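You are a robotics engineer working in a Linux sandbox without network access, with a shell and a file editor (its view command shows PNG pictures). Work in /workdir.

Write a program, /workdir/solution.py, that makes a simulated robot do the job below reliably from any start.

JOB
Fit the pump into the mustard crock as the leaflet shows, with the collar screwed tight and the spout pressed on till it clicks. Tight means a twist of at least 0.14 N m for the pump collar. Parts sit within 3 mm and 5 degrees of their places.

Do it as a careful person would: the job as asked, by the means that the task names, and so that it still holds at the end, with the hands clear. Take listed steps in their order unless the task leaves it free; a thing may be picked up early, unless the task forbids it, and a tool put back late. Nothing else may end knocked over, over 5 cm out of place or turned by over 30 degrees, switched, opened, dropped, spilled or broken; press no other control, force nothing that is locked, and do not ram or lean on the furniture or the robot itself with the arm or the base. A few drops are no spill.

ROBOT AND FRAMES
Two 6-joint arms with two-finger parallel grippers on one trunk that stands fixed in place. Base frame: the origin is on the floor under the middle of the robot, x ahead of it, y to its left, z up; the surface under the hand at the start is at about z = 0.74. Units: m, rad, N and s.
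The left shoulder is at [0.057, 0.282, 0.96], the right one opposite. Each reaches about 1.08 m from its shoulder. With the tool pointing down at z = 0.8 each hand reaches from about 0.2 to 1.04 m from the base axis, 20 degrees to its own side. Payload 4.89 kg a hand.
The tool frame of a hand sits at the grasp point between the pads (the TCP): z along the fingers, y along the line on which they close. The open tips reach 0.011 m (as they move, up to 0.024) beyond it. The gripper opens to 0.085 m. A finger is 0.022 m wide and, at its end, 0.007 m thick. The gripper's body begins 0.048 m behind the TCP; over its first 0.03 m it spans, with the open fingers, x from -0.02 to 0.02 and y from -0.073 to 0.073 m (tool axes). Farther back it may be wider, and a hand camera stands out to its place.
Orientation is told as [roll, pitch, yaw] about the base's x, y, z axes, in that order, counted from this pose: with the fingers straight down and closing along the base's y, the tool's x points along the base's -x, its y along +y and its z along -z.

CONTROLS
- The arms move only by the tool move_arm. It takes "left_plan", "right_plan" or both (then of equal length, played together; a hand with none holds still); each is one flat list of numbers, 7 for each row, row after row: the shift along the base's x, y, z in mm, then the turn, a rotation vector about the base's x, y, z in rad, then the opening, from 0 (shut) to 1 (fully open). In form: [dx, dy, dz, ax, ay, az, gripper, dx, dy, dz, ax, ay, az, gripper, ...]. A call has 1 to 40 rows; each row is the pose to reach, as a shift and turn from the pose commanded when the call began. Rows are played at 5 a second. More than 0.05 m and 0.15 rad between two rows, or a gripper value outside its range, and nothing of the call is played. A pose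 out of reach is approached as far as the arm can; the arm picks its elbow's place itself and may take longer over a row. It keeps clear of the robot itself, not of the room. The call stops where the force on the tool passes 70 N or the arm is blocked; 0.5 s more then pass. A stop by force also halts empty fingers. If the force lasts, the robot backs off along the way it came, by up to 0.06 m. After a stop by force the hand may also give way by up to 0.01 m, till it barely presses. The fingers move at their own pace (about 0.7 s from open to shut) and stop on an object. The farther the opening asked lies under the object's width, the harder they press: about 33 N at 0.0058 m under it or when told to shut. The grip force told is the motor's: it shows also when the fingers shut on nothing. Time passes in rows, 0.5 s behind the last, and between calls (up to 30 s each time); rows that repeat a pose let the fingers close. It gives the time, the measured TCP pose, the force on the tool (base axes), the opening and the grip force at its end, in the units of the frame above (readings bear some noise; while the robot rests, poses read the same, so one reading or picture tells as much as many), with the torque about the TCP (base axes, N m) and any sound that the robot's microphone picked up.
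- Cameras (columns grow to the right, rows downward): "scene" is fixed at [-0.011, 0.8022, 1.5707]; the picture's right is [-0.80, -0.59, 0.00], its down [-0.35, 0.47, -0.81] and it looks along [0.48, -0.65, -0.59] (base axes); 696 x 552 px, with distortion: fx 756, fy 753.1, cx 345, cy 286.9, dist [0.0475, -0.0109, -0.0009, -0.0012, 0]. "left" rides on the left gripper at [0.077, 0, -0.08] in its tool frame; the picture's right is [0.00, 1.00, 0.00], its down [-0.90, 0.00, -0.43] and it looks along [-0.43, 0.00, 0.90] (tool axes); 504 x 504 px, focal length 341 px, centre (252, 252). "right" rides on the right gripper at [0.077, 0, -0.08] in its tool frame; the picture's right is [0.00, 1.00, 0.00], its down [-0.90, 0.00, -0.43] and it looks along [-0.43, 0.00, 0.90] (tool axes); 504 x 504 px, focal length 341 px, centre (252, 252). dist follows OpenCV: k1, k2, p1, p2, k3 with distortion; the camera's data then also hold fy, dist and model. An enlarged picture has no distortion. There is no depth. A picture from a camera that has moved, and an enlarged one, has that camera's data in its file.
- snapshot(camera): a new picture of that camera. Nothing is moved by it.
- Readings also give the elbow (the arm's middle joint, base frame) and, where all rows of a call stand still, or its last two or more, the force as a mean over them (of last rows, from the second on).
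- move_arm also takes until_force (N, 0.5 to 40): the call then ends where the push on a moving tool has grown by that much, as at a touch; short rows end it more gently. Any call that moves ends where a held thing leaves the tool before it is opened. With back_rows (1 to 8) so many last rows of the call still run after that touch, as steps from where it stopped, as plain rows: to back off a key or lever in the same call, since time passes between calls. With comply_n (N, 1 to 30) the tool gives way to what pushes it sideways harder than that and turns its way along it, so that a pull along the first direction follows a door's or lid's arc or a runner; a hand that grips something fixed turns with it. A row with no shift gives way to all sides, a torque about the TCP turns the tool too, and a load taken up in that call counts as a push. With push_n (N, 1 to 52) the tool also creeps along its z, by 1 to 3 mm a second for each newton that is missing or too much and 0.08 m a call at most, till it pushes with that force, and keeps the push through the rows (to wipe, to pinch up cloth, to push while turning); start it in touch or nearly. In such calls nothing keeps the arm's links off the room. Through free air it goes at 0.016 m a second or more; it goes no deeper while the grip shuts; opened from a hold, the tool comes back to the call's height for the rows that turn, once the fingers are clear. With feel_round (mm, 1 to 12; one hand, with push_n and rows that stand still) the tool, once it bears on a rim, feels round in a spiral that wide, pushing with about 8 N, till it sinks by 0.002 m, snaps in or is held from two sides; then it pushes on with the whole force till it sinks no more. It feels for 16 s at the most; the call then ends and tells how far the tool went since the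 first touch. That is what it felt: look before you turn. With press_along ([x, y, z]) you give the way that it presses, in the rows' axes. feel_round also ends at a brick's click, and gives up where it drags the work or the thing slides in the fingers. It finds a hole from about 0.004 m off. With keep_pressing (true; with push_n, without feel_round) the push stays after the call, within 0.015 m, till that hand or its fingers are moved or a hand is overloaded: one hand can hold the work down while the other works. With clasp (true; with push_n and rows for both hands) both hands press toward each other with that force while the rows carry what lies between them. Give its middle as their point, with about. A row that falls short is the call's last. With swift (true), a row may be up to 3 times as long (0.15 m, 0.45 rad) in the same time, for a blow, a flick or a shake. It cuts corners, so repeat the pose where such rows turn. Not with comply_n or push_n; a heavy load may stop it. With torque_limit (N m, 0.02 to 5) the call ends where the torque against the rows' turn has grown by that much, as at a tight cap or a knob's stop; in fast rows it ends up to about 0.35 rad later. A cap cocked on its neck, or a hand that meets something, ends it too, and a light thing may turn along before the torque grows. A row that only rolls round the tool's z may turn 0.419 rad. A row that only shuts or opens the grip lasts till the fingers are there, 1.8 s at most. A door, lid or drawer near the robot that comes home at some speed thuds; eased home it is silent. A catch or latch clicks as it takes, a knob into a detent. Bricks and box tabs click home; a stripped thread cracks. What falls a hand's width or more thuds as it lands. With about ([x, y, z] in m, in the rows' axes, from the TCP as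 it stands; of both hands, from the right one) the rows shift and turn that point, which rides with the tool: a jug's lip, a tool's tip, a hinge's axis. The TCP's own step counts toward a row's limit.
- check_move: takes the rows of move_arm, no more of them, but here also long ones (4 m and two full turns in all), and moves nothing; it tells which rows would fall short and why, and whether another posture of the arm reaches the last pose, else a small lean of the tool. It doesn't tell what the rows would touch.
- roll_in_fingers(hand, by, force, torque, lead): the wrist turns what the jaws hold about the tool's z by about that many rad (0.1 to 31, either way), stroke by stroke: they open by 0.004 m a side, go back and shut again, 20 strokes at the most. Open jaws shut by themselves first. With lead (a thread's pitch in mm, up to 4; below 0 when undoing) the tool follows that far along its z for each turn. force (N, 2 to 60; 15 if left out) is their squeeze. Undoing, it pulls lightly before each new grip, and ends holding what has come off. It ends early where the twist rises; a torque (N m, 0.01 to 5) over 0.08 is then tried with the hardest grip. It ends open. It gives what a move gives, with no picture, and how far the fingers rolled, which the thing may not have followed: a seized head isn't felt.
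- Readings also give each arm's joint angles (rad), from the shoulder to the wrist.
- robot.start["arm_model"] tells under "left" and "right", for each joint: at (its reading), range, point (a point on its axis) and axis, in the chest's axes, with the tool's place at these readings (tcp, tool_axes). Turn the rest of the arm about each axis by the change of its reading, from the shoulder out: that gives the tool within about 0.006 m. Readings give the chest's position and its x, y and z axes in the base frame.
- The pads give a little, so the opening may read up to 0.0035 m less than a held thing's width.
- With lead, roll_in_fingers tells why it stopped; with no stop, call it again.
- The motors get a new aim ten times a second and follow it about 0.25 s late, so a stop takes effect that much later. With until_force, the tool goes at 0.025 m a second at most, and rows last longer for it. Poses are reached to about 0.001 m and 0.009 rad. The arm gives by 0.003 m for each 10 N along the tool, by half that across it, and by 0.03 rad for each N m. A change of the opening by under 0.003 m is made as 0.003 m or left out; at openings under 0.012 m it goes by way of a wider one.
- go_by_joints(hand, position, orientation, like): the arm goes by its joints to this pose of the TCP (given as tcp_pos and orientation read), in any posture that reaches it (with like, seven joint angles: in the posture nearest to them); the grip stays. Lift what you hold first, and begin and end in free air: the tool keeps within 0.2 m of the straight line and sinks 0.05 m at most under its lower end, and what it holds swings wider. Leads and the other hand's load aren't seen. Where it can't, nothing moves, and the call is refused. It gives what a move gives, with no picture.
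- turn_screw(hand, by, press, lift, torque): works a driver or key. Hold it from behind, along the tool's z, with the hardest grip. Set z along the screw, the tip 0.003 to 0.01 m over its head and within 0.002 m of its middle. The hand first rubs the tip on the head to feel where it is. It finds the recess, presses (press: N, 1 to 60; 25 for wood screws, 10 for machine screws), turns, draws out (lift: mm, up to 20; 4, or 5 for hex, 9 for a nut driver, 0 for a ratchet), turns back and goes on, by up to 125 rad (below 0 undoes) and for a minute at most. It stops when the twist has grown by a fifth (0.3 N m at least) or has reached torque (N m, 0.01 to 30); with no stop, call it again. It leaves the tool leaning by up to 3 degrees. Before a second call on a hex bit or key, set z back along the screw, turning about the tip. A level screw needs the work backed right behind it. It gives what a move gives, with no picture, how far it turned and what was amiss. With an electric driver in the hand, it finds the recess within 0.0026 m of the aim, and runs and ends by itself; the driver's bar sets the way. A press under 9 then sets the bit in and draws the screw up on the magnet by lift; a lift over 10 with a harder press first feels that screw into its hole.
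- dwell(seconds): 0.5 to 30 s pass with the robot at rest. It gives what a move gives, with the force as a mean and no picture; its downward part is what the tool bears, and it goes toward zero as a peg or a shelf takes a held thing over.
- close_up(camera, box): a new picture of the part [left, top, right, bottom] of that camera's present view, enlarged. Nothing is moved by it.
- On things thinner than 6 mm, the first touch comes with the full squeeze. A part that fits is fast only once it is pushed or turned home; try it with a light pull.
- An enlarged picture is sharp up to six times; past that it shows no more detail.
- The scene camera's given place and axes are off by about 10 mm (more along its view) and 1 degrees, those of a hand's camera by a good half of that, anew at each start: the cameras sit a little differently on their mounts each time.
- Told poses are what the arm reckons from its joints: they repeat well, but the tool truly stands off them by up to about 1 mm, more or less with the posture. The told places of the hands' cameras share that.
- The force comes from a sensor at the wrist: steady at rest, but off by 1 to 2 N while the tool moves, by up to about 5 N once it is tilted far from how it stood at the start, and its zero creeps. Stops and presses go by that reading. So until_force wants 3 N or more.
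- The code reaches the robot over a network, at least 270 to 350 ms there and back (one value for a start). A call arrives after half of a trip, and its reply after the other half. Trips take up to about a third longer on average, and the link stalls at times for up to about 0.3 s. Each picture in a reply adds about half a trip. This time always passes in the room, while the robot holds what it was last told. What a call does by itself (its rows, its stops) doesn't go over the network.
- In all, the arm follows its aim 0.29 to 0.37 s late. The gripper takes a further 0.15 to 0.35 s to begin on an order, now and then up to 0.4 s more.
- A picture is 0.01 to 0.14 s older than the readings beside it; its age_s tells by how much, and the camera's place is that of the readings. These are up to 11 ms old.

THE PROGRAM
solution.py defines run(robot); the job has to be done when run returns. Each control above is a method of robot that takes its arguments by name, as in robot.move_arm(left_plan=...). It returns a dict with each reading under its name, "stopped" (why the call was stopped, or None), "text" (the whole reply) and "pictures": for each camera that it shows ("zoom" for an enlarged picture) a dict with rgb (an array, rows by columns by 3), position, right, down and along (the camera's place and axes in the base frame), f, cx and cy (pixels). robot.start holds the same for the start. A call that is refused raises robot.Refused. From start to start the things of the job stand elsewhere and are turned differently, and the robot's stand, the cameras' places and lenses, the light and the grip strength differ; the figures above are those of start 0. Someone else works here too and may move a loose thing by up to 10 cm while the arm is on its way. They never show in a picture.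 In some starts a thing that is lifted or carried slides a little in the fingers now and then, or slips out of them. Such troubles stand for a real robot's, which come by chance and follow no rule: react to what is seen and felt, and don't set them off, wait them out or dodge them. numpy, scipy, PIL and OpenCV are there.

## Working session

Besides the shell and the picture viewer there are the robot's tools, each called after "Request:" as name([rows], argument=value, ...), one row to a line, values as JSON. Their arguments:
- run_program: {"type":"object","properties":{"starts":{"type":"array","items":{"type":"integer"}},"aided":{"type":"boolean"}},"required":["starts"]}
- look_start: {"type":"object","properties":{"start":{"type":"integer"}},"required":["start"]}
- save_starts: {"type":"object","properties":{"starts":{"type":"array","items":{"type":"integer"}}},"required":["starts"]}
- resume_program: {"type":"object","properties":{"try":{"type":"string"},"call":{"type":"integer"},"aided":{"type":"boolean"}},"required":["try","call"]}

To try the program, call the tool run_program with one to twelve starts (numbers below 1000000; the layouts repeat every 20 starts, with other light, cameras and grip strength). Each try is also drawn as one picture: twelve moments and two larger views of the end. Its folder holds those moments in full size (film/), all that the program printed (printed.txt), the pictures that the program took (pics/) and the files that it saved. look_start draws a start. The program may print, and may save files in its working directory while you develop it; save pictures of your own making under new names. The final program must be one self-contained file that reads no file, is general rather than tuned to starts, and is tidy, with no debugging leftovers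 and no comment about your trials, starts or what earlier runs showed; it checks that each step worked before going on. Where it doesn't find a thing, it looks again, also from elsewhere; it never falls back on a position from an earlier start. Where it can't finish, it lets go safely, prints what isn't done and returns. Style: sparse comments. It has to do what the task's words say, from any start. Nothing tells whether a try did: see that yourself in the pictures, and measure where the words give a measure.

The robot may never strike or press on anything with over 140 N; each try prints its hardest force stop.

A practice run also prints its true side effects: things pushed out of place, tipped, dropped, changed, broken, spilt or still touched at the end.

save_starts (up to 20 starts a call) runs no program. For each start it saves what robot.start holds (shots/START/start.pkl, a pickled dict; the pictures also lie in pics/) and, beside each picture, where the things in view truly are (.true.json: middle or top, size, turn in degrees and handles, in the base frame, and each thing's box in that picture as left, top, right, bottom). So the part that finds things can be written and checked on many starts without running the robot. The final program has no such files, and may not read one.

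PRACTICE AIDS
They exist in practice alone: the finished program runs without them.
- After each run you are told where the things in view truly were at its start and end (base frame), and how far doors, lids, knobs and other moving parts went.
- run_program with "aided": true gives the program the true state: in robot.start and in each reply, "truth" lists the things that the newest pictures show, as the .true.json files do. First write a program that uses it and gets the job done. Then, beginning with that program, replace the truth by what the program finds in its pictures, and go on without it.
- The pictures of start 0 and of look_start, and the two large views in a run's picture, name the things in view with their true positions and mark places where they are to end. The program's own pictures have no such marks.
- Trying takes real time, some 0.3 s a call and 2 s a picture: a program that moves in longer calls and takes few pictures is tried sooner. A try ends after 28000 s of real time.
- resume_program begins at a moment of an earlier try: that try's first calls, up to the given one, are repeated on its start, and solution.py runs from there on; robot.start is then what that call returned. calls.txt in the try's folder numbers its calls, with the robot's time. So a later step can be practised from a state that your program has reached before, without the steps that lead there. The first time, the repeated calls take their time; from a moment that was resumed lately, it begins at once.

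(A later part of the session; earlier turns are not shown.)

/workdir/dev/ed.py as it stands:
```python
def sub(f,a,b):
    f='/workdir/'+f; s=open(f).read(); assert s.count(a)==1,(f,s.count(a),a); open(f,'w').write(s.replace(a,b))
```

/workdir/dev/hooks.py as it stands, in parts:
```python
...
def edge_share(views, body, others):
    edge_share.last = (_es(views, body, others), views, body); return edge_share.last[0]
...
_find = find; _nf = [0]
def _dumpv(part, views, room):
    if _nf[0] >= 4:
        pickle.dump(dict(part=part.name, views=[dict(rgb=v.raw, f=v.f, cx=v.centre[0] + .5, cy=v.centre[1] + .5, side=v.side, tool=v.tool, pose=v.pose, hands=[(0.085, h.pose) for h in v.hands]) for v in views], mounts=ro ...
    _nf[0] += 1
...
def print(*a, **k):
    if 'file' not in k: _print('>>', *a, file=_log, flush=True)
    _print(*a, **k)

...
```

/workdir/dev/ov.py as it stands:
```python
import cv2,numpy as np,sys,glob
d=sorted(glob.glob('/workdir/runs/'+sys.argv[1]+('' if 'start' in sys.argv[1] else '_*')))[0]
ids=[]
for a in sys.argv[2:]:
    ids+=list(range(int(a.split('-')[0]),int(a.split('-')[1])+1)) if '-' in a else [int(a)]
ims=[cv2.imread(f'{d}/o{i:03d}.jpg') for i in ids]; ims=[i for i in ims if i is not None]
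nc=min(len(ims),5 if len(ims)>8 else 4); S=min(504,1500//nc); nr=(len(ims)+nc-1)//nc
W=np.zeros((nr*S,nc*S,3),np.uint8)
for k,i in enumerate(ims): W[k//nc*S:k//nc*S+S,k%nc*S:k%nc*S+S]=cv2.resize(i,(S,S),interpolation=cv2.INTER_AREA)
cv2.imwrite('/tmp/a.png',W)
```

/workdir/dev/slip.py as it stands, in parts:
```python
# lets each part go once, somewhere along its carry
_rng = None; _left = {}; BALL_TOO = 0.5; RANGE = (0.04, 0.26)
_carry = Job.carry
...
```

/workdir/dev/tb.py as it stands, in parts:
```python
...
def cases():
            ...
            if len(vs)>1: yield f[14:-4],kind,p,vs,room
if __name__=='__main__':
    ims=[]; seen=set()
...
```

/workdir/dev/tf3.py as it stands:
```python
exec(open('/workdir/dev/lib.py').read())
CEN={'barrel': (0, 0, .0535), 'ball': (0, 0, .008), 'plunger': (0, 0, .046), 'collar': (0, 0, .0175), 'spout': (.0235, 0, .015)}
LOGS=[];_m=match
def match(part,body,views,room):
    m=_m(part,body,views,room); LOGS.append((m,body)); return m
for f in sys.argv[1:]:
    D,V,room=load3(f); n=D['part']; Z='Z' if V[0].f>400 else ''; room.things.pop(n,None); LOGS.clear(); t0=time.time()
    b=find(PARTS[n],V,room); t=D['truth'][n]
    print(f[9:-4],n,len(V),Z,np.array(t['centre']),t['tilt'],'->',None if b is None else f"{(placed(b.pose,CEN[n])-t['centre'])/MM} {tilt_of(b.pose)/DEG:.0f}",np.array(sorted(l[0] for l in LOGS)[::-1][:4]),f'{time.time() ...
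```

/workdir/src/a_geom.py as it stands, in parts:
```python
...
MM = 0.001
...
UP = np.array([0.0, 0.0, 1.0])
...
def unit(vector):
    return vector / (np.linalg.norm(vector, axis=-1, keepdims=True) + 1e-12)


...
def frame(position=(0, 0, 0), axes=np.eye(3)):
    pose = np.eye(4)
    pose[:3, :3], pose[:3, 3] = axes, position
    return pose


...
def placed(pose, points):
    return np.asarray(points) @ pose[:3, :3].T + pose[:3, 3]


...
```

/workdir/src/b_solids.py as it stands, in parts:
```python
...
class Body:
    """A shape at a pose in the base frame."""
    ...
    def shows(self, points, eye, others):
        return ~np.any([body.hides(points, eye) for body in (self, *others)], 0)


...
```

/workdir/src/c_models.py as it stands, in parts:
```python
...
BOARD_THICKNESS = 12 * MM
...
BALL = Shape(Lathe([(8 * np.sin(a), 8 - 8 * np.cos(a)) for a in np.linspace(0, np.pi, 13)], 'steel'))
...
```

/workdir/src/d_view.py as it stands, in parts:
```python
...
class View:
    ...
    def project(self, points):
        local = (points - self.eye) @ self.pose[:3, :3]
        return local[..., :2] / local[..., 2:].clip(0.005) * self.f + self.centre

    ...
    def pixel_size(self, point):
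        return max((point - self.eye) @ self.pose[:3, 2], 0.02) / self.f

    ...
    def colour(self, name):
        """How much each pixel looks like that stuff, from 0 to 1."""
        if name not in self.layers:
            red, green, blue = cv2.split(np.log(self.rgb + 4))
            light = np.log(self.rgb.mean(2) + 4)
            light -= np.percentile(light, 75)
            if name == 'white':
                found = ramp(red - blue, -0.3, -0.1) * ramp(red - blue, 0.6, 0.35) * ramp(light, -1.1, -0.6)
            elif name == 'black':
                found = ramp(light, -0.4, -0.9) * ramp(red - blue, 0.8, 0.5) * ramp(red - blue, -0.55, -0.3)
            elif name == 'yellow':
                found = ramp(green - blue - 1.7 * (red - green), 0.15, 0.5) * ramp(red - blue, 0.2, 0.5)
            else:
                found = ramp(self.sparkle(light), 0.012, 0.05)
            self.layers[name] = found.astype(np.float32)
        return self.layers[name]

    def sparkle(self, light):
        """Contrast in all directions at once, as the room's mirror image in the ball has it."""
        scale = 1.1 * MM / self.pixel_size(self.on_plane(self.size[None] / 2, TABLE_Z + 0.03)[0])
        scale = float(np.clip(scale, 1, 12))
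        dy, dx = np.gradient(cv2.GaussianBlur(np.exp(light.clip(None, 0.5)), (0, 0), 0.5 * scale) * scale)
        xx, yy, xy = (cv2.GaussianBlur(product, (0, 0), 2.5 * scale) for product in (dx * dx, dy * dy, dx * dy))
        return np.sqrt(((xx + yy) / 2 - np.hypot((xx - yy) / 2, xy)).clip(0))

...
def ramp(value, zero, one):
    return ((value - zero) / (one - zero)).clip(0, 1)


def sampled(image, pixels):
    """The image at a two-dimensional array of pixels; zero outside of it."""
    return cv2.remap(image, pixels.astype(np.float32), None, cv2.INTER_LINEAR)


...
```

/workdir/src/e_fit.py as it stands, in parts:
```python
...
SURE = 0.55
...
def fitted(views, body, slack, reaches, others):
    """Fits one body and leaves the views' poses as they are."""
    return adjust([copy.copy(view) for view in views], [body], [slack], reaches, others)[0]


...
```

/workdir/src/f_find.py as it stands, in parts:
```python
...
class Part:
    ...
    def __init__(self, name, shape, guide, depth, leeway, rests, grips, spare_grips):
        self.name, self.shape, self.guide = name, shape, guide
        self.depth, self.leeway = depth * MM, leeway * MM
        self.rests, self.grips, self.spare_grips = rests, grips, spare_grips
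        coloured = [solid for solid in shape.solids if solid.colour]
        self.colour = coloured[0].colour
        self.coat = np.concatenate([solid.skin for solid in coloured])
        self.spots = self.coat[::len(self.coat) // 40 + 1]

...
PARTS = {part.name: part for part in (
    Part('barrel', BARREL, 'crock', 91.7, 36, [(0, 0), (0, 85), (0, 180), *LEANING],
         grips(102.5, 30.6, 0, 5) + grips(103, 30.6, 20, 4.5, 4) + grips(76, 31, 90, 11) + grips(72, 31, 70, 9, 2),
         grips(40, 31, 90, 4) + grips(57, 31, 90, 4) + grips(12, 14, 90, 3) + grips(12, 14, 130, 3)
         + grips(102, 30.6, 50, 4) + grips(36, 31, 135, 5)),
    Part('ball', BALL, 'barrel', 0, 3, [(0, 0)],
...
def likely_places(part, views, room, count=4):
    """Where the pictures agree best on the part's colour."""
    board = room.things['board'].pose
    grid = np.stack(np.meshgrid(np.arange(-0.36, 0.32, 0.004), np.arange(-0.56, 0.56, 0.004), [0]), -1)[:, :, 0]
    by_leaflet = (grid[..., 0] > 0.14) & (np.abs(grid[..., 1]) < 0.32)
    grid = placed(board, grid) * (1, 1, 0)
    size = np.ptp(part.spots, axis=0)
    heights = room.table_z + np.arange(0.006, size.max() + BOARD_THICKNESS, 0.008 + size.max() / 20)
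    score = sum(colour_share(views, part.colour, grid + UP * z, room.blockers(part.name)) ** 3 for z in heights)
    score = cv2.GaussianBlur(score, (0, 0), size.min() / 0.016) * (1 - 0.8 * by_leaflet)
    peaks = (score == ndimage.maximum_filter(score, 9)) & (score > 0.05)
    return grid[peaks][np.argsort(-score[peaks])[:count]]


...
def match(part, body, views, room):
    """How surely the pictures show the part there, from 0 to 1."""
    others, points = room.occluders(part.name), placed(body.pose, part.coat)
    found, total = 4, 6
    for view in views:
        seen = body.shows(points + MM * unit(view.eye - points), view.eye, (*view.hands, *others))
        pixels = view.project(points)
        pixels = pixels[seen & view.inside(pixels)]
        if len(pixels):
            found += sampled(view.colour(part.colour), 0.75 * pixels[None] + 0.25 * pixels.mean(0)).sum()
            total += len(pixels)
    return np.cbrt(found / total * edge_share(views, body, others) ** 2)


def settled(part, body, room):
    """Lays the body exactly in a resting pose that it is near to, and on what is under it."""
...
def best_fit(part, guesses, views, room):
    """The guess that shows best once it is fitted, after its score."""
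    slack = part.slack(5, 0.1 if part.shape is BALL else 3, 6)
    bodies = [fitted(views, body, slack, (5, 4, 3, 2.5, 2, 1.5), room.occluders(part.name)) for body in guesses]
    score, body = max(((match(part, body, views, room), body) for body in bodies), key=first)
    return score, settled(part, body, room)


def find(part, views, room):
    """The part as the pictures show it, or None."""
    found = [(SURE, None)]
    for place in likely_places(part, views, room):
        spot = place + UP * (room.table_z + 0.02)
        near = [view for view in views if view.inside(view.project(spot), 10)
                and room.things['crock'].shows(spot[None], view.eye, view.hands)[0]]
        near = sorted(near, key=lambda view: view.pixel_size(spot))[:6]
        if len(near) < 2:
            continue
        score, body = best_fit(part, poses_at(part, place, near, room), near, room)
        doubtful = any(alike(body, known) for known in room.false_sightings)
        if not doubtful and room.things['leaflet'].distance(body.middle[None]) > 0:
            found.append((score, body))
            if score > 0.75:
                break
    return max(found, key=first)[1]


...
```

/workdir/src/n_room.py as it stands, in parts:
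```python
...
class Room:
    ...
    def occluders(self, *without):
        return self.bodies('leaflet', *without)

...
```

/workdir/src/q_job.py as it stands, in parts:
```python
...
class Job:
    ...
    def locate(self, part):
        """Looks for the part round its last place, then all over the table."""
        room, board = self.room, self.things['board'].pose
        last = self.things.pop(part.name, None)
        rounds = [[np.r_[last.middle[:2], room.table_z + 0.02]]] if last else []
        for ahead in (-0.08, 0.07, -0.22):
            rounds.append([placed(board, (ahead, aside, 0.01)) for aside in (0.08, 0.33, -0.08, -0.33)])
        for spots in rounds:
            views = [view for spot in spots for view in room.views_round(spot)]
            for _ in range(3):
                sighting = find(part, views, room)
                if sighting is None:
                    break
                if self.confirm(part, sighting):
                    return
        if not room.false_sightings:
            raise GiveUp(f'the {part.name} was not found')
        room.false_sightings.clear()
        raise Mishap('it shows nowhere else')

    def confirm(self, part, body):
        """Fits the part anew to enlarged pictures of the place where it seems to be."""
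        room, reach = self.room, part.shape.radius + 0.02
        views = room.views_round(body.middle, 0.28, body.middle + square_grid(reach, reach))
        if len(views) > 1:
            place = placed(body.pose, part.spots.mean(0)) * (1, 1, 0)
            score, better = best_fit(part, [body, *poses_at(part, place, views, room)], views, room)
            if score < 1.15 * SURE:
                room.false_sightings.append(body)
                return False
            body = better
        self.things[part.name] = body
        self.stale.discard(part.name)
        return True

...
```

View /tmp/a.png

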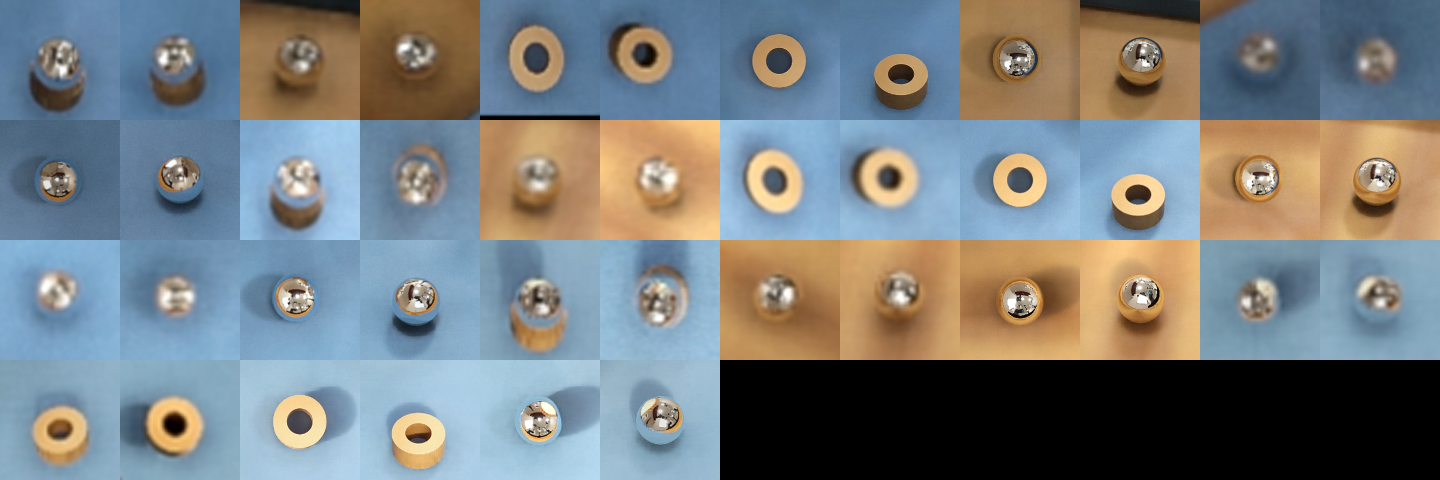

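```bash
cd /workdir; cat > /tmp/t.py <<'E'
src=open('/workdir/dev/tb.py').read().split("if __name__")[0]; exec(src)
R={}
ball=PARTS['ball']; cap=ball.coat[ball.coat[:,2]>0.0115]
for tag,kind,p,vs,room in cases():
    b=Body(BALL,frame(p-UP*0.008)); s,b=best_fit(ball,[b],vs,room); o=room.occluders('ball')
    e=edge_share(vs,b,o); out=[]
    for coat in (ball.coat,cap):
      for kindmap in (0,1,2):
        f=t=0
        for v in vs:
            red,green,blue=cv2.split(np.log(v.rgb+4)); rb=red-blue
            grey=ramp(rb,-0.25,-0.1)*ramp(rb,0.55,0.35)
            M=[v.colour('steel'),v.colour('steel')*grey,v.colour('steel')*ramp(cv2.GaussianBlur(grey,(0,0),max(1,1.5*MM/v.pixel_size(p))),0.35,0.65)][kindmap]
            pts=placed(b.pose,coat); px=v.project(pts)[b.shows(pts+MM*unit(v.eye-pts),v.eye,(*v.hands,*o))]
            if len(px): f+=sampled(M.astype(np.float32),0.75*px[None]+0.25*px.mean(0)).sum(); t+=len(px)
        out.append(f/t)
    R.setdefault((kind,vs[0].f>400),[]).append([e,*out,np.linalg.norm(b.middle-p)/MM])
for k,v in sorted(R.items()):
    v=np.array(v); print(k,len(v),'\n  min',v.min(0),'\n  med',np.median(v,0),'\n  max',v.max(0))
E
OMP_NUM_THREADS=1 python3 /tmp/t.py
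```

```text
('CUP', False) 94 
  min [0.36 0.76 0.1  0.03 0.48 0.09 0.02 0.19] 
  med [0.47 0.87 0.17 0.1  0.71 0.18 0.09 1.28] 
  max [0.69 0.91 0.41 0.45 0.78 0.34 0.32 5.2 ]
('CUP', True) 29 
  min [0.12 0.77 0.06 0.   0.71 0.06 0.   0.33] 
  med [0.24 0.93 0.11 0.01 0.79 0.12 0.   0.54] 
  max [0.38 0.95 0.49 0.42 0.85 0.39 0.34 1.92]
('board', False) 51 
  min [0.44 0.95 0.68 0.68 0.96 0.68 0.7  0.19] 
  med [0.58 0.99 0.79 0.78 1.   0.96 0.96 0.8 ] 
  max [0.7  1.   0.89 0.91 1.   1.   0.99 2.61]
('board', True) 14 
  min [0.47 1.   0.44 0.37 1.   0.45 0.46 0.21] 
  med [0.57 1.   0.67 0.66 1.   0.86 0.9  0.76] 
  max [0.76 1.   0.73 0.69 1.   0.94 0.95 1.6 ]
('incup', False) 8 
  min [0.62 0.89 0.81 0.86 0.91 0.88 0.88 0.2 ] 
  med [0.68 0.96 0.88 0.92 0.98 0.96 0.97 0.52] 
  max [0.77 0.99 0.94 0.97 0.99 0.98 0.98 0.86]
('table', False) 17 
  min [0.36 0.89 0.51 0.47 0.94 0.74 0.71 0.17] 
  med [0.46 0.98 0.66 0.62 1.   0.89 0.86 0.53] 
  max [0.75 1.   0.73 0.71 1.   0.95 0.93 1.68]
('table', True) 8 
  min [0.65 1.   0.6  0.55 1.   0.88 0.88 0.43] 
  med [0.73 1.   0.64 0.61 1.   0.91 0.88 0.75] 
  max [0.78 1.   0.67 0.64 1.   0.97 0.95 1.96]
```

```bash
cd /workdir; python3 - <<'E'
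exec(open('dev/ed.py').read())
sub('src/d_view.py','''                found = ramp(self.sparkle(light), 0.012, 0.05)
''','''                grey = ramp(red - blue, -0.25, -0.1) * ramp(red - blue, 0.55, 0.35)
                found = grey * ramp(self.sparkle(light), 0.012, 0.05)
''')
sub('src/f_find.py','''        self.spots = self.coat[''','''        if shape is BALL:
            # Only its top looks like steel; the rest mirrors what it lies on.
            self.coat = self.coat[self.coat[:, 2] > 11.5 * MM]
        self.spots = self.coat[''')
sub('src/f_find.py','size.max() + BOARD_THICKNESS, ','size.max() + 0.022, ')
sub('src/f_find.py','size.min() / 0.016)','np.median(size) / 0.018)')
sub('src/f_find.py','''    return np.cbrt(found / total * edge_share(views, body, others) ** 2)
''','''    by_colour = 1 / 2 if part.shape is BALL else 1 / 3
    return (found / total) ** by_colour * edge_share(views, body, others) ** (1 - by_colour)
''')
sub('src/f_find.py','''    bodies = [fitted(views, body, slack, (5, 4, 3, 2.5, 2, 1.5), room.occluders(part.name)) for body in guesses]
    score, body = max(((match(part, body, views, room), body) for body in bodies), key=first)
    return score, settled(part, body, room)
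''','''    bodies = [settled(part, fitted(views, body, slack, (5, 4, 3, 2.5, 2, 1.5), room.occluders(part.name)), room)
              for body in guesses]
    return max(((match(part, body, views, room), body) for body in bodies), key=first)
''')
E
export OMP_NUM_THREADS=1; (python3 dev/tf.py 0 > /tmp/0.txt & python3 dev/tf.py 1 > /tmp/1.txt; wait); cat /tmp/0.txt /tmp/1.txt | cut -c1-200
(python3 dev/tf3.py runs/025_start32[03]/find*.pkl > /tmp/0.txt & python3 dev/tf3.py runs/025_start32[48]/find*.pkl >/tmp/1.txt; wait); cat /tmp/0.txt /tmp/1.txt | grep -v " Z " | awk '{$2="";print}' | cut -c6-100 | sed -n '1~3p' | head -50
```

```text
1 | bar 0.83/0.00 1.1 3s | spo 0.86/0.00 1.0 y0.1 2s | col 0.87/0.00 0.9 2s | plu 0.77/0.49 LY t94/94 7s | bal 0.74/0.62 0.9 1s
10 | bar 0.90/0.00 0.9 3s | spo 0.87/0.00 1.0 y0.4 2s | col 0.89/0.00 1.0 1s | plu 0.93/0.71 0.9 12s | bal 0.76/0.00 0.7 1s
13 | bar 0.85/0.48 1.1 6s | spo 0.87/0.00 1.0 y-0.3 3s | col 0.89/0.00 0.5 1s | plu 0.89/0.64 1.2 13s | bal 0.73/0.52 0.9 1s
15 | bar 0.83/0.00 0.4 4s | spo 0.85/0.00 1.6 y0.1 4s | col 0.86/0.00 1.3 1s | plu 0.90/0.54 0.5 7s | bal 0.73/0.54 1.0 1s
18 | bar 0.90/0.43 0.4 3s | spo 0.89/0.00 0.3 y-0.3 3s | col 0.87/0.00 0.9 2s | plu 0.90/0.61 0.1 7s | bal 0.76/0.00 1.0 1s
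5 | bar 0.84/0.43 1.2 7s | spo 0.87/0.00 1.0 y0.0 3s | col 0.86/0.00 0.7 1s | plu 0.68/0.45 LY t94/94 29s | bal 0.73/0.35 1.0 1s
3 | bar 0.86/0.49 0.7 4s | spo 0.85/0.00 0.8 y-0.3 3s | col 0.92/0.00 0.4 2s | plu 0.89/0.68 0.9 14s | bal 0.76/0.00 0.5 1s
11 | bar 0.91/0.00 1.1 4s | spo 0.91/0.71 LY t86/86 3s | col 0.87/0.00 0.5 1s | plu 0.92/0.50 0.9 7s | bal 0.79/0.00 0.8 1s
14 | bar 0.90/0.00 0.6 4s | spo 0.85/0.00 0.7 y-0.1 3s | col 0.86/0.00 0.8 1s | plu 0.90/0.73 0.3 13s | bal 0.73/0.55 0.9 1s
17 | bar 0.89/0.37 1.1 3s | spo 0.85/0.64 LY t87/86 3s | col 0.89/0.00 1.4 1s | plu 0.88/0.66 1.1 12s | bal 0.77/0.00 1.5 1s
2 | bar 0.88/0.51 0.7 6s | spo 0.86/0.00 0.8 y0.2 2s | col 0.88/0.00 0.9 1s | plu 0.93/0.64 0.9 14s | bal 0.80/0.64 0.7 1s
7 | bar 0.90/0.00 1.7 3s | spo 0.86/0.00 1.2 y-0.2 3s | col 0.87/0.00 1.0 1s | plu 0.78/0.51 LY t94/94 7s | bal 0.89/0.00 1.3 1s
320/find04  14 [0.53 0.12 0.77] 0 -> [-0.37 0.27 -0.1 ] 0 [0.77 0.73] 1s
320/find09  4 [ 0.5 -0.09 0.76] 2 -> [-0.25 1.13 -0.1 ] 0 [0.64] 1s
320/find14  16 [ 0.5 -0.09 0.76] 2 -> [-0.43 1.93 -0.1 ] 0 [0.64 0.61] 1s
320/find18  16 [ 0.5 -0.09 0.76] 2 -> [ 0.8 1.66 -0.1 ] 0 [0.65] 1s
320/find23  4 [0.43 0.21 0.75] 2 -> [-0.55 1.94 -0.11] 0 [0.64] 0s
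323/find04  14 [0.53 0.03 0.77] 0 -> [-0.45 -0.08 0.32] 0 [0.8 0.78] 1s
323/find09  4 [0.67 0.14 0.76] 3 -> [0.36 1.41 0.32] 0 [0.77 0.6 ] 1s
323/find15  4 [0.65 0.13 0.76] 35 -> [0.24 0.01 0.32] 0 [0.7] 1s
324/find05  4 [0.63 0.35 0.75] 4 -> [3.33 1.64 0.09] 0 [0.58 0.45 0.37] 1s
324/find10  16 [0.63 0.35 0.75] 4 -> [1.88 1.3 0.09] 0 [0.58 0.45] 1s
324/find16  4 [0.55 0.27 0.76] 3 -> [0.26 2.22 0.09] 0 [0.65 0.42] 1s
324/find21  16 [ 0.5 -0.06 0.75] 5 -> [0.04 0.36 0.09] 0 [0.67 0.45 0.39] 2s
328/find04  14 [0.58 0.07 0.77] 0 -> [-0.62 0.66 -0.14] 0 [0.86 0.84] 1s
328/find09  4 [0.55 0.01 0.76] 1 -> [-0.26 0.4 -0.14] 0 [0.79] 1s
328/find14  16 [0.55 0.01 0.76] 1 -> [-0.19 0.28 -0.14] 0 [0.74 0.32 0.26] 2s
328/find18  16 [0.55 0.01 0.76] 1 -> [-0.26 0.14 -0.14] 0 [0.77] 2s
328/find22  16 [0.55 0.01 0.76] 1 -> [ 0.74 0.33 -0.14] 0 [0.74 0.41 0.33] 1s
328/find27  4 [0.47 0.32 0.75] 2 -> [-0.03 1.27 -0.14] 0 [0.6] 0s
```

```bash
cd /workdir; cat /tmp/0.txt /tmp/1.txt | grep " Z " | awk '{$2="";print}' | cut -c6-100 | sed 's/\[[^]]*\] [0-9]* ->//' | awk '{printf "%s | ", $0} NR%2==0{print ""}'; grep -h "glance.*ball" runs/025*/log.txt | awk '{print $4,$5,$7,$8,$9,$10}' | grep -v "[0-9][0-9]\.[0-9 ]" | head -40 | awk '{printf "%s %s | ", $1,$2}'
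```

```text
320/find06  4 Z  None [0.19 0.12] 1s | 320/find08  4 Z  [-0.52 0.69 -0.1 ] 0 [0.84] 1s | 
320/find10  4 Z  None [0.11] 1s | 320/find12  4 Z  [ 0.12 0.98 -0.1 ] 0 [0.64] 1s | 
320/find16  4 Z  [-0.2 1.17 -0.1 ] 0 [0.63] 1s | 320/find20  4 Z  None [0.18 0.16] 1s | 
320/find22  4 Z  [-0.12 1. -0.11] 0 [0.69] 1s | 320/find24  4 Z  None [] 0s | 
320/find26  4 Z  [ 0.04 1.83 -0.11] 0 [0.85] 1s | 320/find28  4 Z  None [] 0s | 
323/find06  4 Z  None [0.2] 1s | 323/find08  4 Z  [-0.27 -0.62 0.32] 0 [0.81 0.33] 1s | 
323/find10  4 Z  [0.22 0.76 0.32] 0 [0.74 0.55] 1s | 323/find12  4 Z  None [0.22 0.2 ] 1s | 
323/find14  4 Z  [0.72 0.05 0.32] 0 [0.75] 1s | 323/find16  4 Z  None [0.21 0.2 ] 1s | 
323/find18  4 Z  [0.54 0.73 0.31] 0 [0.64] 1s | 324/find06  4 Z  None [0.17] 1s | 
324/find08  4 Z  None [] 0s | 324/find11  4 Z  None [] 0s | 
324/find13  4 Z  [0.58 0.61 0.09] 0 [0.81] 1s | 324/find15  4 Z  None [0.2] 1s | 
324/find17  4 Z  [0.74 1.38 0.09] 0 [0.7] 1s | 324/find19  4 Z  None [0.17] 1s | 
324/find22  4 Z  [ 0.46 -0.47 0.09] 0 [0.82 0.32] 1s | 324/find24  4 Z  None [0.19 0.16] 1s | 
324/find26  4 Z  [-0.09 0.91 0.08] 0 [0.77 0.45] 1s | 328/find06  4 Z  [-0.7 0.35 0.49] 0 [0.84 0.71 0.6 0.56] 2s | 
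328/find08  4 Z  [-0.42 -0.36 -0.14] 0 [0.8] 1s | 328/find10  4 Z  None [0.33 0.3 ] 1s | 
328/find12  4 Z  [-0.23 -0.05 -0.14] 0 [0.74] 1s | 328/find16  4 Z  None [0.46 0.46 0.4 0.21] 1s | 
328/find21  4 Z  None [] 0s | 328/find24  4 Z  None [0.32 0.3 ] 1s | 
328/find26  4 Z  [-0.18 0.14 -0.14] 0 [0.71] 1s | 328/find28  4 Z  [ 0.13 0.36 -0.14] 0 [0.78] 1s | 
328/find30  4 Z  None [0.31 0.29] 1s | m0.77 e0.69 | m0.86 e0.82 | m0.80 e0.74 | m0.89 e0.86 | m0.75 e0.67 | m0.88 e0.86 | m0.82 e0.77 | m0.89 e0.86 | m0.77 e0.69 | m0.86 e0.82 | m0.87 e0.84 | m0.90 e0.88 | m0.89 e0.86 | m0.90 e0.88 | m0.79 e0.73 | m0.88 e0.85 | m0.86 e0.82 | m0.90 e0.87 | m0.79 e0.72 | m0.86 e0.82 | m0.80 e0.74 | m0.89 e0.86 | m0.81 e0.75 | m0.86 e0.82 | m0.87 e0.84 | m0.90 e0.88 | m0.83 e0.78 | m0.90 e0.87 | m0.77 e0.69 | m0.85 e0.81 | m0.83 e0.77 | m0.84 e0.79 | m0.30 e0.17 | m0.75 e0.66 | m0.90 e0.88 | m0.81 e0.75 | m0.89 e0.86 | 
```

```bash
cd /workdir; OMP_NUM_THREADS=1 python3 dev/tf3.py runs/024_start300/find{09,10}.pkl; python3 - <<'E'
exec(open('dev/ed.py').read())
sub('src/f_find.py','''def find(part, views, room):
    """The part as the pictures show it, or None."""
    found = [(SURE, None)]''','''def find(part, views, room, least=SURE):
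    """The part as the pictures show it, or None."""
    found = [(least, None)]''')
sub('src/q_job.py','sighting = find(part, views, room)','sighting = find(part, views, room, 0.8 * SURE)')
sub('src/q_job.py','if score < 1.15 * SURE:','if score < SURE + 0.13 * (part.shape is not BALL):')
s=open('dev/hooks.py').read()
s=s.replace("def find(part, views, room):\n    _dumpv(part, views, room)\n    return _find(part, views, room)","def find(part, views, room, *a):\n    _dumpv(part, views, room)\n    return _find(part, views, room, *a)")
open('dev/hooks.py','w').write(s)
E
sed -i 's/BALL_TOO = 0.5; RANGE = (0.04, 0.26)/BALL_TOO = 0.0; RANGE = (0.1, 0.3)/' dev/slip.py; dev/mk.sh dev/hooks.py dev/slip.py
```

```text
start300/find09 barrel 1  [0.64 0.13 0.81] 9 -> None [] 0s
start300/find10 barrel 16  [0.64 0.13 0.81] 9 -> None [0.53 0.52 0.48 0.48] 9s
1787 solution.py
```

Request:
run_program(starts=[300,313,342,345,346,352,354,357], aided=true)

```text
start 300: the program ran to its end; ended at 1321 s after 694 calls; force stops 0; side effects: none; picture: runs/026_start300/film.png
truly, at the start (base frame, m): pump barrel middle [0.657, 0.18, 0.805], turned 132.0 degrees; valve ball middle [0.532, 0.125, 0.767], turned -90.0 degrees; pump plunger middle [0.526, 0.229, 0.798], turned -143.0 degrees; pump collar middle [0.638, -0.191, 0.769], turned 14.0 degrees; pump spout middle [0.509, -0.211, 0.767], turned 101.0 degrees; mustard crock middle [0.592, -0.015, 0.809], turned -90.0 degrees; blue prep board middle [0.592, -0.015, 0.771], turned -90.0 degrees
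truly, at the end (base frame, m): pump plunger middle [0.591, -0.016, 0.873], turned -151.0 degrees; pump collar middle [0.592, -0.015, 0.872], turned -82.0 degrees; pump spout middle [0.568, -0.016, 0.92], turned -90.0 degrees
barrel: it slipped out of the fingers
barrel: it has to be laid down for another grip
plunger: it slipped out of the fingers
collar: it slipped out of the fingers
spout: it slipped out of the fingers
spout: the hand did not get there
The pump is fitted.

start 313: the program ran to its end; ended at 3521 s after 1764 calls; force stops 0; side effects: none; picture: runs/026_start313/film.png
truly, at the start (base frame, m): pump barrel middle [0.617, 0.177, 0.805], turned -46.0 degrees; valve ball middle [0.532, 0.125, 0.767], turned -90.0 degrees; pump plunger middle [0.542, 0.251, 0.798], turned 167.0 degrees; pump collar middle [0.624, -0.184, 0.769], turned -22.0 degrees; pump spout middle [0.492, -0.175, 0.767], turned -146.0 degrees; mustard crock middle [0.592, -0.015, 0.809], turned -90.0 degrees; mustard pump leaflet middle [0.849, 0.107, 0.873], turned -85.0 degrees; blue prep board middle [0.592, -0.015, 0.771], turned -90.0 degrees
truly, at the end (base frame, m): pump plunger middle [0.591, -0.015, 0.873], turned 169.0 degrees; pump collar middle [0.592, -0.015, 0.872], turned -18.0 degrees; pump spout middle [0.568, -0.015, 0.92], turned -90.0 degrees
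barrel: it slipped out of the fingers
barrel: it has to be laid down for another grip
plunger: it slipped out of the fingers
plunger: it is not where it was
plunger: it shows nowhere else
plunger: it shows nowhere else
plunger: it shows nowhere else
collar: it slipped out of the fingers
spout: it slipped out of the fingers
spout: it caught on the way in
spout: the hand did not get there
The pump is fitted.

start 342: the program ran to its end; ended at 1669 s after 894 calls; force stops 1, the hardest at 70 N; side effects: none; picture: runs/026_start342/film.png
truly, at the start (base frame, m): pump barrel middle [0.623, 0.262, 0.793], turned 62.0 degrees; valve ball middle [0.532, 0.125, 0.767], turned -90.0 degrees; pump plunger middle [0.483, 0.165, 0.798], turned -34.0 degrees; pump collar middle [0.643, -0.266, 0.769], turned -114.0 degrees; pump spout middle [0.539, -0.207, 0.767], turned 163.0 degrees; mustard crock middle [0.592, -0.015, 0.809], turned -90.0 degrees; blue prep board middle [0.592, -0.015, 0.771], turned -90.0 degrees; mustard pump leaflet middle [0.84, 0.032, 0.873], turned -86.0 degrees
truly, at the end (base frame, m): pump plunger middle [0.591, -0.016, 0.873], turned -34.0 degrees; pump collar middle [0.592, -0.016, 0.872], turned -111.0 degrees; pump spout middle [0.568, -0.016, 0.92], turned -90.0 degrees
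barrel: it slipped out of the fingers
plunger: it slipped out of the fingers
collar: it slipped out of the fingers
spout: it slipped out of the fingers
spout: it does not show in the hand as it should
spout: it has to be laid down for another grip
spout: it does not show in the hand as it should
spout: it has to be laid down for another grip
spout: it has to be laid down for another grip
The pump is fitted.

start 345: the program ran to its end; ended at 2586 s after 1455 calls; force stops 0; side effects: none; picture: runs/026_start345/film.png
truly, at the start (base frame, m): pump barrel middle [0.646, 0.226, 0.793], turned 161.0 degrees; valve ball middle [0.582, 0.075, 0.767], turned -90.0 degrees; pump plunger middle [0.46, -0.087, 0.749], turned -93.0 degrees; pump collar middle [0.698, -0.194, 0.769], turned -109.0 degrees; pump spout middle [0.561, -0.2, 0.767], turned -179.0 degrees; mustard crock middle [0.642, -0.065, 0.809], turned -90.0 degrees; blue prep board middle [0.642, -0.065, 0.771], turned -90.0 degrees; mustard pump leaflet middle [0.893, -0.106, 0.873], turned -86.0 degrees
truly, at the end (base frame, m): pump barrel middle [0.642, -0.064, 0.828], turned 150.0 degrees; pump plunger middle [0.642, -0.064, 0.873], turned -129.0 degrees; pump collar middle [0.714, -0.145, 0.777], turned 50.0 degrees; pump spout middle [0.561, -0.2, 0.767], turned -179.0 degrees
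barrel: it slipped out of the fingers
barrel: it has to be laid down for another grip
plunger: it slipped out of the fingers
collar: it slipped out of the fingers
collar: there is no way to take it
collar: it shows nowhere else
collar: there is no way to take it
collar: it shows nowhere else
collar: there is no way to take it
collar: it shows nowhere else
collar: there is no way to take it
collar: it shows nowhere else
collar: there is no way to take it
Stopped: the collar went wrong too often. Not done: fit the collar, screw the collar tight, fit the spout, press the spout on

start 346: the program ran to its end; ended at 955 s after 508 calls; force stops 0; side effects: none; picture: runs/026_start346/film.png
truly, at the start (base frame, m): pump barrel middle [0.588, 0.365, 0.793], turned -71.0 degrees; valve ball middle [0.532, 0.225, 0.767], turned -90.0 degrees; pump plunger middle [0.518, 0.307, 0.798], turned 73.0 degrees; pump collar middle [0.623, -0.097, 0.769], turned -159.0 degrees; pump spout middle [0.532, -0.117, 0.767], turned 160.0 degrees; mustard crock middle [0.592, 0.085, 0.809], turned -90.0 degrees; blue prep board middle [0.592, 0.085, 0.771], turned -90.0 degrees
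truly, at the end (base frame, m): pump plunger middle [0.593, 0.084, 0.873], turned 167.0 degrees; pump collar middle [0.592, 0.084, 0.872], turned -150.0 degrees; pump spout middle [0.569, 0.084, 0.92], turned -90.0 degrees
barrel: it slipped out of the fingers
plunger: it slipped out of the fingers
collar: it slipped out of the fingers
spout: it slipped out of the fingers
The pump is fitted.

start 352: the program ran to its end; ended at 1118 s after 575 calls; force stops 0; side effects: none; picture: runs/026_start352/film.png
truly, at the start (base frame, m): pump barrel middle [0.609, 0.268, 0.793], turned 118.0 degrees; valve ball middle [0.532, 0.125, 0.767], turned -90.0 degrees; pump plunger middle [0.486, 0.154, 0.798], turned -95.0 degrees; pump collar middle [0.633, -0.218, 0.769], turned 104.0 degrees; pump spout middle [0.476, -0.168, 0.767], turned -94.0 degrees; mustard crock middle [0.592, -0.015, 0.809], turned -90.0 degrees; blue prep board middle [0.592, -0.015, 0.771], turned -90.0 degrees; mustard pump leaflet middle [0.854, -0.054, 0.873], turned -96.0 degrees
truly, at the end (base frame, m): pump plunger middle [0.592, -0.016, 0.873], turned -95.0 degrees; pump collar middle [0.592, -0.016, 0.872], turned 146.0 degrees; pump spout middle [0.568, -0.016, 0.92], turned -90.0 degrees
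barrel: it slipped out of the fingers
plunger: it slipped out of the fingers
collar: it slipped out of the fingers
spout: it slipped out of the fingers
The pump is fitted.

start 354: the program ran to its end; ended at 2025 s after 1014 calls; force stops 0; side effects: none; picture: runs/026_start354/film.png
truly, at the start (base frame, m): pump barrel middle [0.684, 0.22, 0.793], turned -37.0 degrees; valve ball middle [0.582, 0.075, 0.767], turned -90.0 degrees; pump plunger middle [0.526, -0.157, 0.798], turned 31.0 degrees; pump collar middle [0.689, -0.313, 0.769], turned 180.0 degrees; pump spout middle [0.589, -0.301, 0.767], turned 102.0 degrees; mustard crock middle [0.642, -0.065, 0.809], turned -90.0 degrees
truly, at the end (base frame, m): pump plunger middle [0.641, -0.066, 0.873], turned 95.0 degrees; pump collar middle [0.642, -0.065, 0.872], turned -127.0 degrees; pump spout middle [0.618, -0.065, 0.92], turned -90.0 degrees
barrel: it slipped out of the fingers
plunger: it slipped out of the fingers
plunger: it is not where it was
plunger: it shows nowhere else
plunger: it slipped out of the fingers
collar: it slipped out of the fingers
spout: it slipped out of the fingers
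spout: it has to be laid down for another grip
The pump is fitted.

start 357: the program ran to its end; ended at 2495 s after 1202 calls; force stops 0; side effects: none; picture: runs/026_start357/film.png
truly, at the start (base frame, m): pump barrel middle [0.626, 0.157, 0.805], turned -122.0 degrees; valve ball middle [0.532, 0.075, 0.767], turned -90.0 degrees; pump plunger middle [0.479, 0.049, 0.798], turned 166.0 degrees; pump collar middle [0.579, -0.253, 0.769], turned -26.0 degrees; pump spout middle [0.437, -0.058, 0.752], turned -110.0 degrees; mustard crock middle [0.592, -0.065, 0.809], turned -90.0 degrees; blue prep board middle [0.592, -0.065, 0.771], turned -90.0 degrees; mustard pump leaflet middle [0.864, -0.063, 0.873], turned -87.0 degrees
truly, at the end (base frame, m): pump plunger middle [0.592, -0.066, 0.873], turned 83.0 degrees; pump collar middle [0.592, -0.065, 0.872], turned -68.0 degrees; pump spout middle [0.568, -0.066, 0.92], turned -90.0 degrees
barrel: it slipped out of the fingers
plunger: it slipped out of the fingers
plunger: the jaws did not close on it
plunger: the jaws did not close on it
plunger: it shows nowhere else
plunger: it shows nowhere else
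collar: it slipped out of the fingers
spout: it slipped out of the fingers
The pump is fitted.
```

```bash
cd /workdir; echo 342; awk '/DROPPED spout/{p=1} p' runs/026_start342/log.txt | grep -v "looked again\|seat spout" | cut -c1-175 | head -48
```

```text
342
>> DROPPED spout from [ 551.1 -158.8  891.4]
>> spout: it slipped out of the fingers
>> confirm find12 0.87 err [-0.1 -0.4  1.6] tilt 85.6/86 yaw -68.7
located spout None err [-0.1 -0.4  1.6] tilt 85.6/86 yaw -68.7 [ 524.4 -161.8  765.5]
plan spout right w8 open 28 pick lean 12 x [-0.7 -0.7  0.2] z [-0.1 -0.2 -1. ] place lean 80 2.5s
  glance o51 spout m0.89 e0.90 err [-0.3 -0.2  1.6] tilt 85.7/86 yaw -68.9
  glance o52 spout m0.89 e0.90 err [-0.5 -0.4  1.8] tilt 85.7/86 yaw -69.0
  grasp None gap 8.3
  measure o53 held spout 2 m0.55 moved [-30.3  18.8   4.3] 87 off [-30.7  17.1  49.3] err [ 1.9 20.1  1.7] tilt 10.8/59 yaw 129.5 | guide [0.3 1.5 0.9]  e0.79
>> spout: it does not show in the hand as it should
>> confirm find14 0.87 err [-0.2  0.3  1.6] tilt 85.7/86 yaw -69.5
located spout None err [-0.2  0.3  1.6] tilt 85.7/86 yaw -69.5 [ 546.3 -127.1  765.5]
plan none spout 0.0s
>> lay spout right w32 pick lean 19 tilt 90 [ 394.  -183.4  759.4] 0.1s
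  glance o57 spout m0.89 e0.87 err [-0.5  0.7  1.2] tilt 85.8/86 yaw -69.7
  glance o58 spout m0.88 e0.88 err [-0.5  1.1  1.2] tilt 85.8/86 yaw -69.8
  grasp None gap 34.8
>> spout: it has to be laid down for another grip
>> confirm find16 0.86 err [-0.8 -1.2  1.8] tilt 86.7/86 yaw -72.1
located spout None err [-0.8 -1.2  1.8] tilt 86.7/86 yaw -72.1 [ 372.1 -143.9  753.7]
plan spout right w8 open 28 pick lean 13 x [-0.  -1.   0.2] z [ 0.1 -0.2 -1. ] place lean 80 4.8s
  glance o61 spout m0.90 e0.88 err [-0.7 -1.2  1.7] tilt 86.7/86 yaw -72.2
  glance o62 spout m0.88 e0.89 err [-0.7 -1.1  1.8] tilt 86.7/86 yaw -72.2
  grasp None gap 8.3
  measure o63 held spout 2 m0.59 moved [-30.9  18.7   3.8] 85 off [-32.   16.4  49. ] err [ 0.1 18.7  1.6] tilt 11.1/58 yaw 129.4 | guide [0.3 1.8 0.9]  e0.77
  measure o65 held spout 2 m0.54 moved [2.1 4.5 1.3] 3 off [-22.7  19.1  41.9] err [ 2.5 23.4  2.3] tilt 10.3/60 yaw 131.5 | guide [0.1 0.6 0.9]  e0.84
>> spout: it does not show in the hand as it should
>> confirm find18 0.85 err [ 0.3 -0.3  0.8] tilt 179.5/180 yaw 180.0
located spout None err [ 0.3 -0.3  0.8] tilt 179.5/180 yaw 180.0 [ 369.  -157.7  755.8]
plan none spout 9.2s
>> lay spout right w32 pick lean 45 tilt 90 [ 397.3 -155.6  796.7] 0.2s
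  glance o69 spout m0.82 e0.77 err [-0.4  1.2  0.6] tilt 179.1/180 yaw -180.0
  glance o70 spout m0.81 e0.78 err [-0.5  1.3  0.5] tilt 178.9/180 yaw -180.0
  grasp None gap 31.2
>> spout: it has to be laid down for another grip
>> confirm find20 0.86 err [ 0.8 -0.5  0.8] tilt 179.4/180 yaw -179.9
located spout None err [ 0.8 -0.5  0.8] tilt 179.4/180 yaw -179.9 [ 346.8 -138.9  755.8]
plan none spout 8.8s
>> lay spout right w32 pick lean 45 tilt 90 [364.3 -11.1 797.3] 0.6s
  glance o73 spout m0.86 e0.81 err [ 0.7 -0.6  0.3] tilt 179.7/180 yaw -179.8
  glance o74 spout m0.86 e0.86 err [ 0.8 -0.6  0.2] tilt 179.8/180 yaw -180.0
  grasp None gap 32.5
>> spout: it has to be laid down for another grip
>> confirm find22 0.87 err [0.4 1.1 1.5] tilt 85.5/86 yaw -69.4
located spout None err [0.4 1.1 1.5] tilt 85.5/86 yaw -69.4 [359.3 -11.3 753.4]
plan spout left w8 open 28 pick lean 13 x [-0.2  1.   0.2] z [-0.1  0.2 -1. ] place lean 80 0.5s
  glance o77 spout m0.87 e0.87 err [0.7 0.9 1.6] tilt 85.8/86 yaw -69.5
  glance o78 spout m0.87 e0.87 err [0.8 1.2 1.8] tilt 85.8/86 yaw -69.4
```

```bash
cd /workdir; for s in 313 354 357; do echo "## $s"; awk '/DROPPED plunger/{p=1} /== plunger/{p=0} p' runs/026_start$s/log.txt | grep -E "confirm|located|>> pl|glance|grasp" | cut -c1-120 | head -14; done; echo 345;  awk '/DROPPED collar/{p=1} p' runs/026_start345/log.txt | grep -E "confirm|located|plan" | cut -c1-120 | head -3; for s in 300 313; do echo "## $s"; grep -B9 "the hand did not get there" runs/026_start$s/log.txt | cut -c1-170; done
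```

```text
## 313
>> plunger: it slipped out of the fingers
>> confirm find10 0.45 err [-5.7 -3.6 -8.1] tilt 0.0/0
>> confirm find13 0.62 err [ -0.5  -0.2 -13.5] tilt 0.0/0
>> confirm find16 0.66 err [  66.3 -202.3  -46.2] tilt 69.4/0
>> confirm find18 0.72 err [  0.4   0.7 -13.5] tilt 0.0/0
located plunger None err [  0.4   0.7 -13.5] tilt 0.0/0 [553.4 198.6 798.5]
  glance o27 plunger m0.81 e0.76 err [  4.5   0.2 -13.3] tilt 0.4/0
  glance o28 plunger m0.38 e0.29 err [  9.9   0.1 -13.5] tilt 0.6/0
  grasp it is not where it was gap 32.3
>> plunger: it is not where it was
>> confirm find20 0.54 err [  4.4   6.9 -12.6] tilt 10.0/0
>> confirm find23 0.66 err [  66.9 -261.   -12.6] tilt 10.0/0
>> confirm find26 0.50 err [-3.8 -2.7 -8.1] tilt 0.0/0
located plunger it shows nowhere else  None
## 354
>> plunger: it slipped out of the fingers
>> confirm find08 0.38 err [363.5 216.3  44.3] tilt 22.0/94
>> confirm find11 0.83 err [0.5 0.3 1. ] tilt 94.3/94
located plunger None err [0.5 0.3 1. ] tilt 94.3/94 [ 330.5 -158.7  750. ]
  glance o23 plunger m0.46 e0.40 err [2.8 4.9 1. ] tilt 94.3/94
  grasp it is not where it was gap 32.4
>> plunger: it is not where it was
>> confirm find15 0.50 err [341.2  83.7  26.2] tilt 61.8/94
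>> confirm find18 0.44 err [ 375.2 -162.5   10.1] tilt 91.4/94
>> confirm find20 0.38 err [ 334.8 -171.1    6.3] tilt 108.0/94
located plunger it shows nowhere else  None
>> plunger: it shows nowhere else
>> confirm find23 0.82 err [0.4 0.3 1. ] tilt 94.3/94
located plunger None err [0.4 0.3 1. ] tilt 94.3/94 [ 330.4 -158.7  750. ]
## 357
>> plunger: it slipped out of the fingers
>> confirm find08 0.73 err [1.  2.1 4.6] tilt 98.0/103
located plunger None err [1.  2.1 4.6] tilt 98.0/103 [458.   -1.9 760.6]
  glance o23 plunger m0.62 e0.51 err [1.1 0.5 4.1] tilt 97.7/103
  glance o24 plunger m0.80 e0.86 err [ 1.2 -1.4  3.9] tilt 97.7/103
  grasp the jaws did not close on it gap 32.0
>> plunger: the jaws did not close on it
>> confirm find12 0.70 err [-3.6 -3.1  4.5] tilt 97.3/103
located plunger None err [-3.6 -3.1  4.5] tilt 97.3/103 [460.4  -2.1 760.5]
  glance o27 plunger m0.61 e0.51 err [-2.6 -2.7  4.2] tilt 97.2/103
  glance o28 plunger m0.57 e0.49 err [-1.5 -2.6  4. ] tilt 97.0/103
  grasp the jaws did not close on it gap 32.0
>> plunger: the jaws did not close on it
>> confirm find14 0.67 err [ 55.6 -55.2  17.3] tilt 78.7/103
345
>> confirm find12 0.82 err [ 0.1  0.9 -1. ] tilt 117.0/115
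located collar None err [ 0.1  0.9 -1. ] tilt 117.0/115 [ 714.1 -144.1  775.9]
plan none collar 0.0s
## 300
  glance o55 spout m0.88 e0.89 err [ 0.3 -1.2 -0.3] tilt 85.1/86 yaw -77.7
  glance o56 spout m0.90 e0.89 err [ 0.1 -1.3 -0. ] tilt 84.9/86 yaw -77.7
  grasp None gap 8.5
  measure o57 held spout 2 m0.84 moved [-1.4  1.  -0.8] 3 off [-1.8  1.1 43.8] err [0.  1.5 1. ] tilt 2.7/3 yaw -1.1 | guide [0.5 0.3 1.3]  e0.83
  measure o59 held spout 2 m0.86 moved [-0.1 -0.4  0.2] 24 off [-2.  -0.1 41.8] err [ 6.3 -6.9  0.7] tilt 2.8/3 yaw 22.5 | guide [0.5 0.1 1.3]  e0.83
  measure o61 held spout 2 m0.86 moved [ 0.1  0.1 -0.1] 0 off [-2.  -0.1 41.8] err [ 6.2 -6.9  0.7] tilt 2.8/3 yaw 22.5 | guide [0.4 0.2 1.3]  e0.83
  measure o63 held spout 2 m0.86 moved [-0. -0.  0.] 0 off [-2.  -0.1 41.8] err [ 6.2 -6.9  0.8] tilt 2.8/3 yaw 22.4 | guide [0.4 0.2 1.3]  e0.83
  measure o65 seat spout 2 m0.87 moved [-0.3  0.4 -0.2] 31 off [-0.5 -0.3 -0.2] err [0.1 0.6 1.3] tilt 0.5/0 yaw 0.1 | guide [0.6 0.9 1.3]  e0.71
== spout None at 1233 s
>> spout: the hand did not get there
## 313
located spout None err [ 1.1 -0.6  1.4] tilt 86.2/86 yaw -72.1 [ 525.3 -249.9  765.3]
plan spout right w8 open 28 pick lean 13 x [0.4 0.9 0.2] z [-0.   0.2 -1. ] place lean 80 1.3s
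  glance o109 spout m0.86 e0.90 err [ 1.1 -0.6  1.2] tilt 86.3/86 yaw -72.3
  glance o110 spout m0.86 e0.89 err [ 1.1 -0.5  1. ] tilt 86.4/86 yaw -72.3
  grasp None gap 8.4
  measure o111 held spout 1 m0.78 moved [-1.3  1.9 -0.7] 4 off [-1.   0.4 43.9] err [0.1 1.6 1.1] tilt 4.3/4 yaw 0.0 | guide [0.  2.2 1.3]  e0.60
  measure o112 held spout 1 m0.82 moved [0.  0.2 0.2] 0 off [0.1 0.7 7.4] err [-0.9  0.8  0.8] tilt 0.2/0 yaw -0.9 | guide [-0.4  1.2  1.3]  e0.77
  measure o113 seat spout 2 m0.84 moved [ 0.3 -0.4 -0.4] 16 off [-0.  -0.1 -0.4] err [-0.6  0.5  1.1] tilt 0.5/0 yaw -0.3 | guide [-0.1  0.8  1.3]  e0.77
== spout None at 3451 s
>> spout: the hand did not get there
```

```bash
cd /workdir; grep -n "   \[" runs/026_start342/log.txt | cut -c1-170 | tail -5; grep -n -A3 "^  measure o77\|glance o78" runs/026_start342/log.txt | cut -c1-170; head -3 runs/026_start300/calls.txt | cut -c1-200; awk '$0 ~ /12[01][0-9]\.[0-9]/' runs/026_start300/calls.txt | cut -c1-200 | head -20; python3 dev/ov.py 026_start342 52-54 63-66 79
```

```text
37:   [332] stop left None thud [540.2  71.4 959.8] [0.7, 0.0, -0.1] 0.01
56:   [501] stop right None thud [ 620.1 -156.3  897.7] [-0.1, -0.7, 0.7] -0.01
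156:   [1649] stop left stopped in row 10 (left hand): the force on the to snap [593.4 -15.8 940.7] [0.7, -1.0, 1.2] 0.03
147:  glance o78 spout m0.87 e0.87 err [0.8 1.2 1.8] tilt 85.8/86 yaw -69.4
148-  grasp None gap 8.3
149-  measure o79 held spout 2 m0.86 moved [-0.8  1.1 -1.1] 5 off [-0.7  0.9 43.8] err [-0.1  0.7  1.5] tilt 4.6/5 yaw -0.9 | guide [-0.   0.5  0.9]  e0.84
150-  measure o81 held spout 2 m0.87 moved [ 0.3  0.3 -0. ] 1 off [-0.6 -0.2  7.1] err [0.  0.2 1.1] tilt 0.2/0 yaw -1.1 | guide [0.2 0.4 0.9]  e0.84
1 0.2 s check_move
2 2.4 s move_arm
3 2.8 s check_move
616 1204.9 s move_arm
617 1206.1 s move_arm
618 1206.5 s check_move
619 1210.8 s move_arm
620 1211.2 s close_up
621 1211.8 s close_up
622 1214.1 s move_arm
623 1214.5 s close_up
624 1215.0 s close_up
625 1217.3 s move_arm
626 1217.7 s close_up
627 1218.2 s close_up
```

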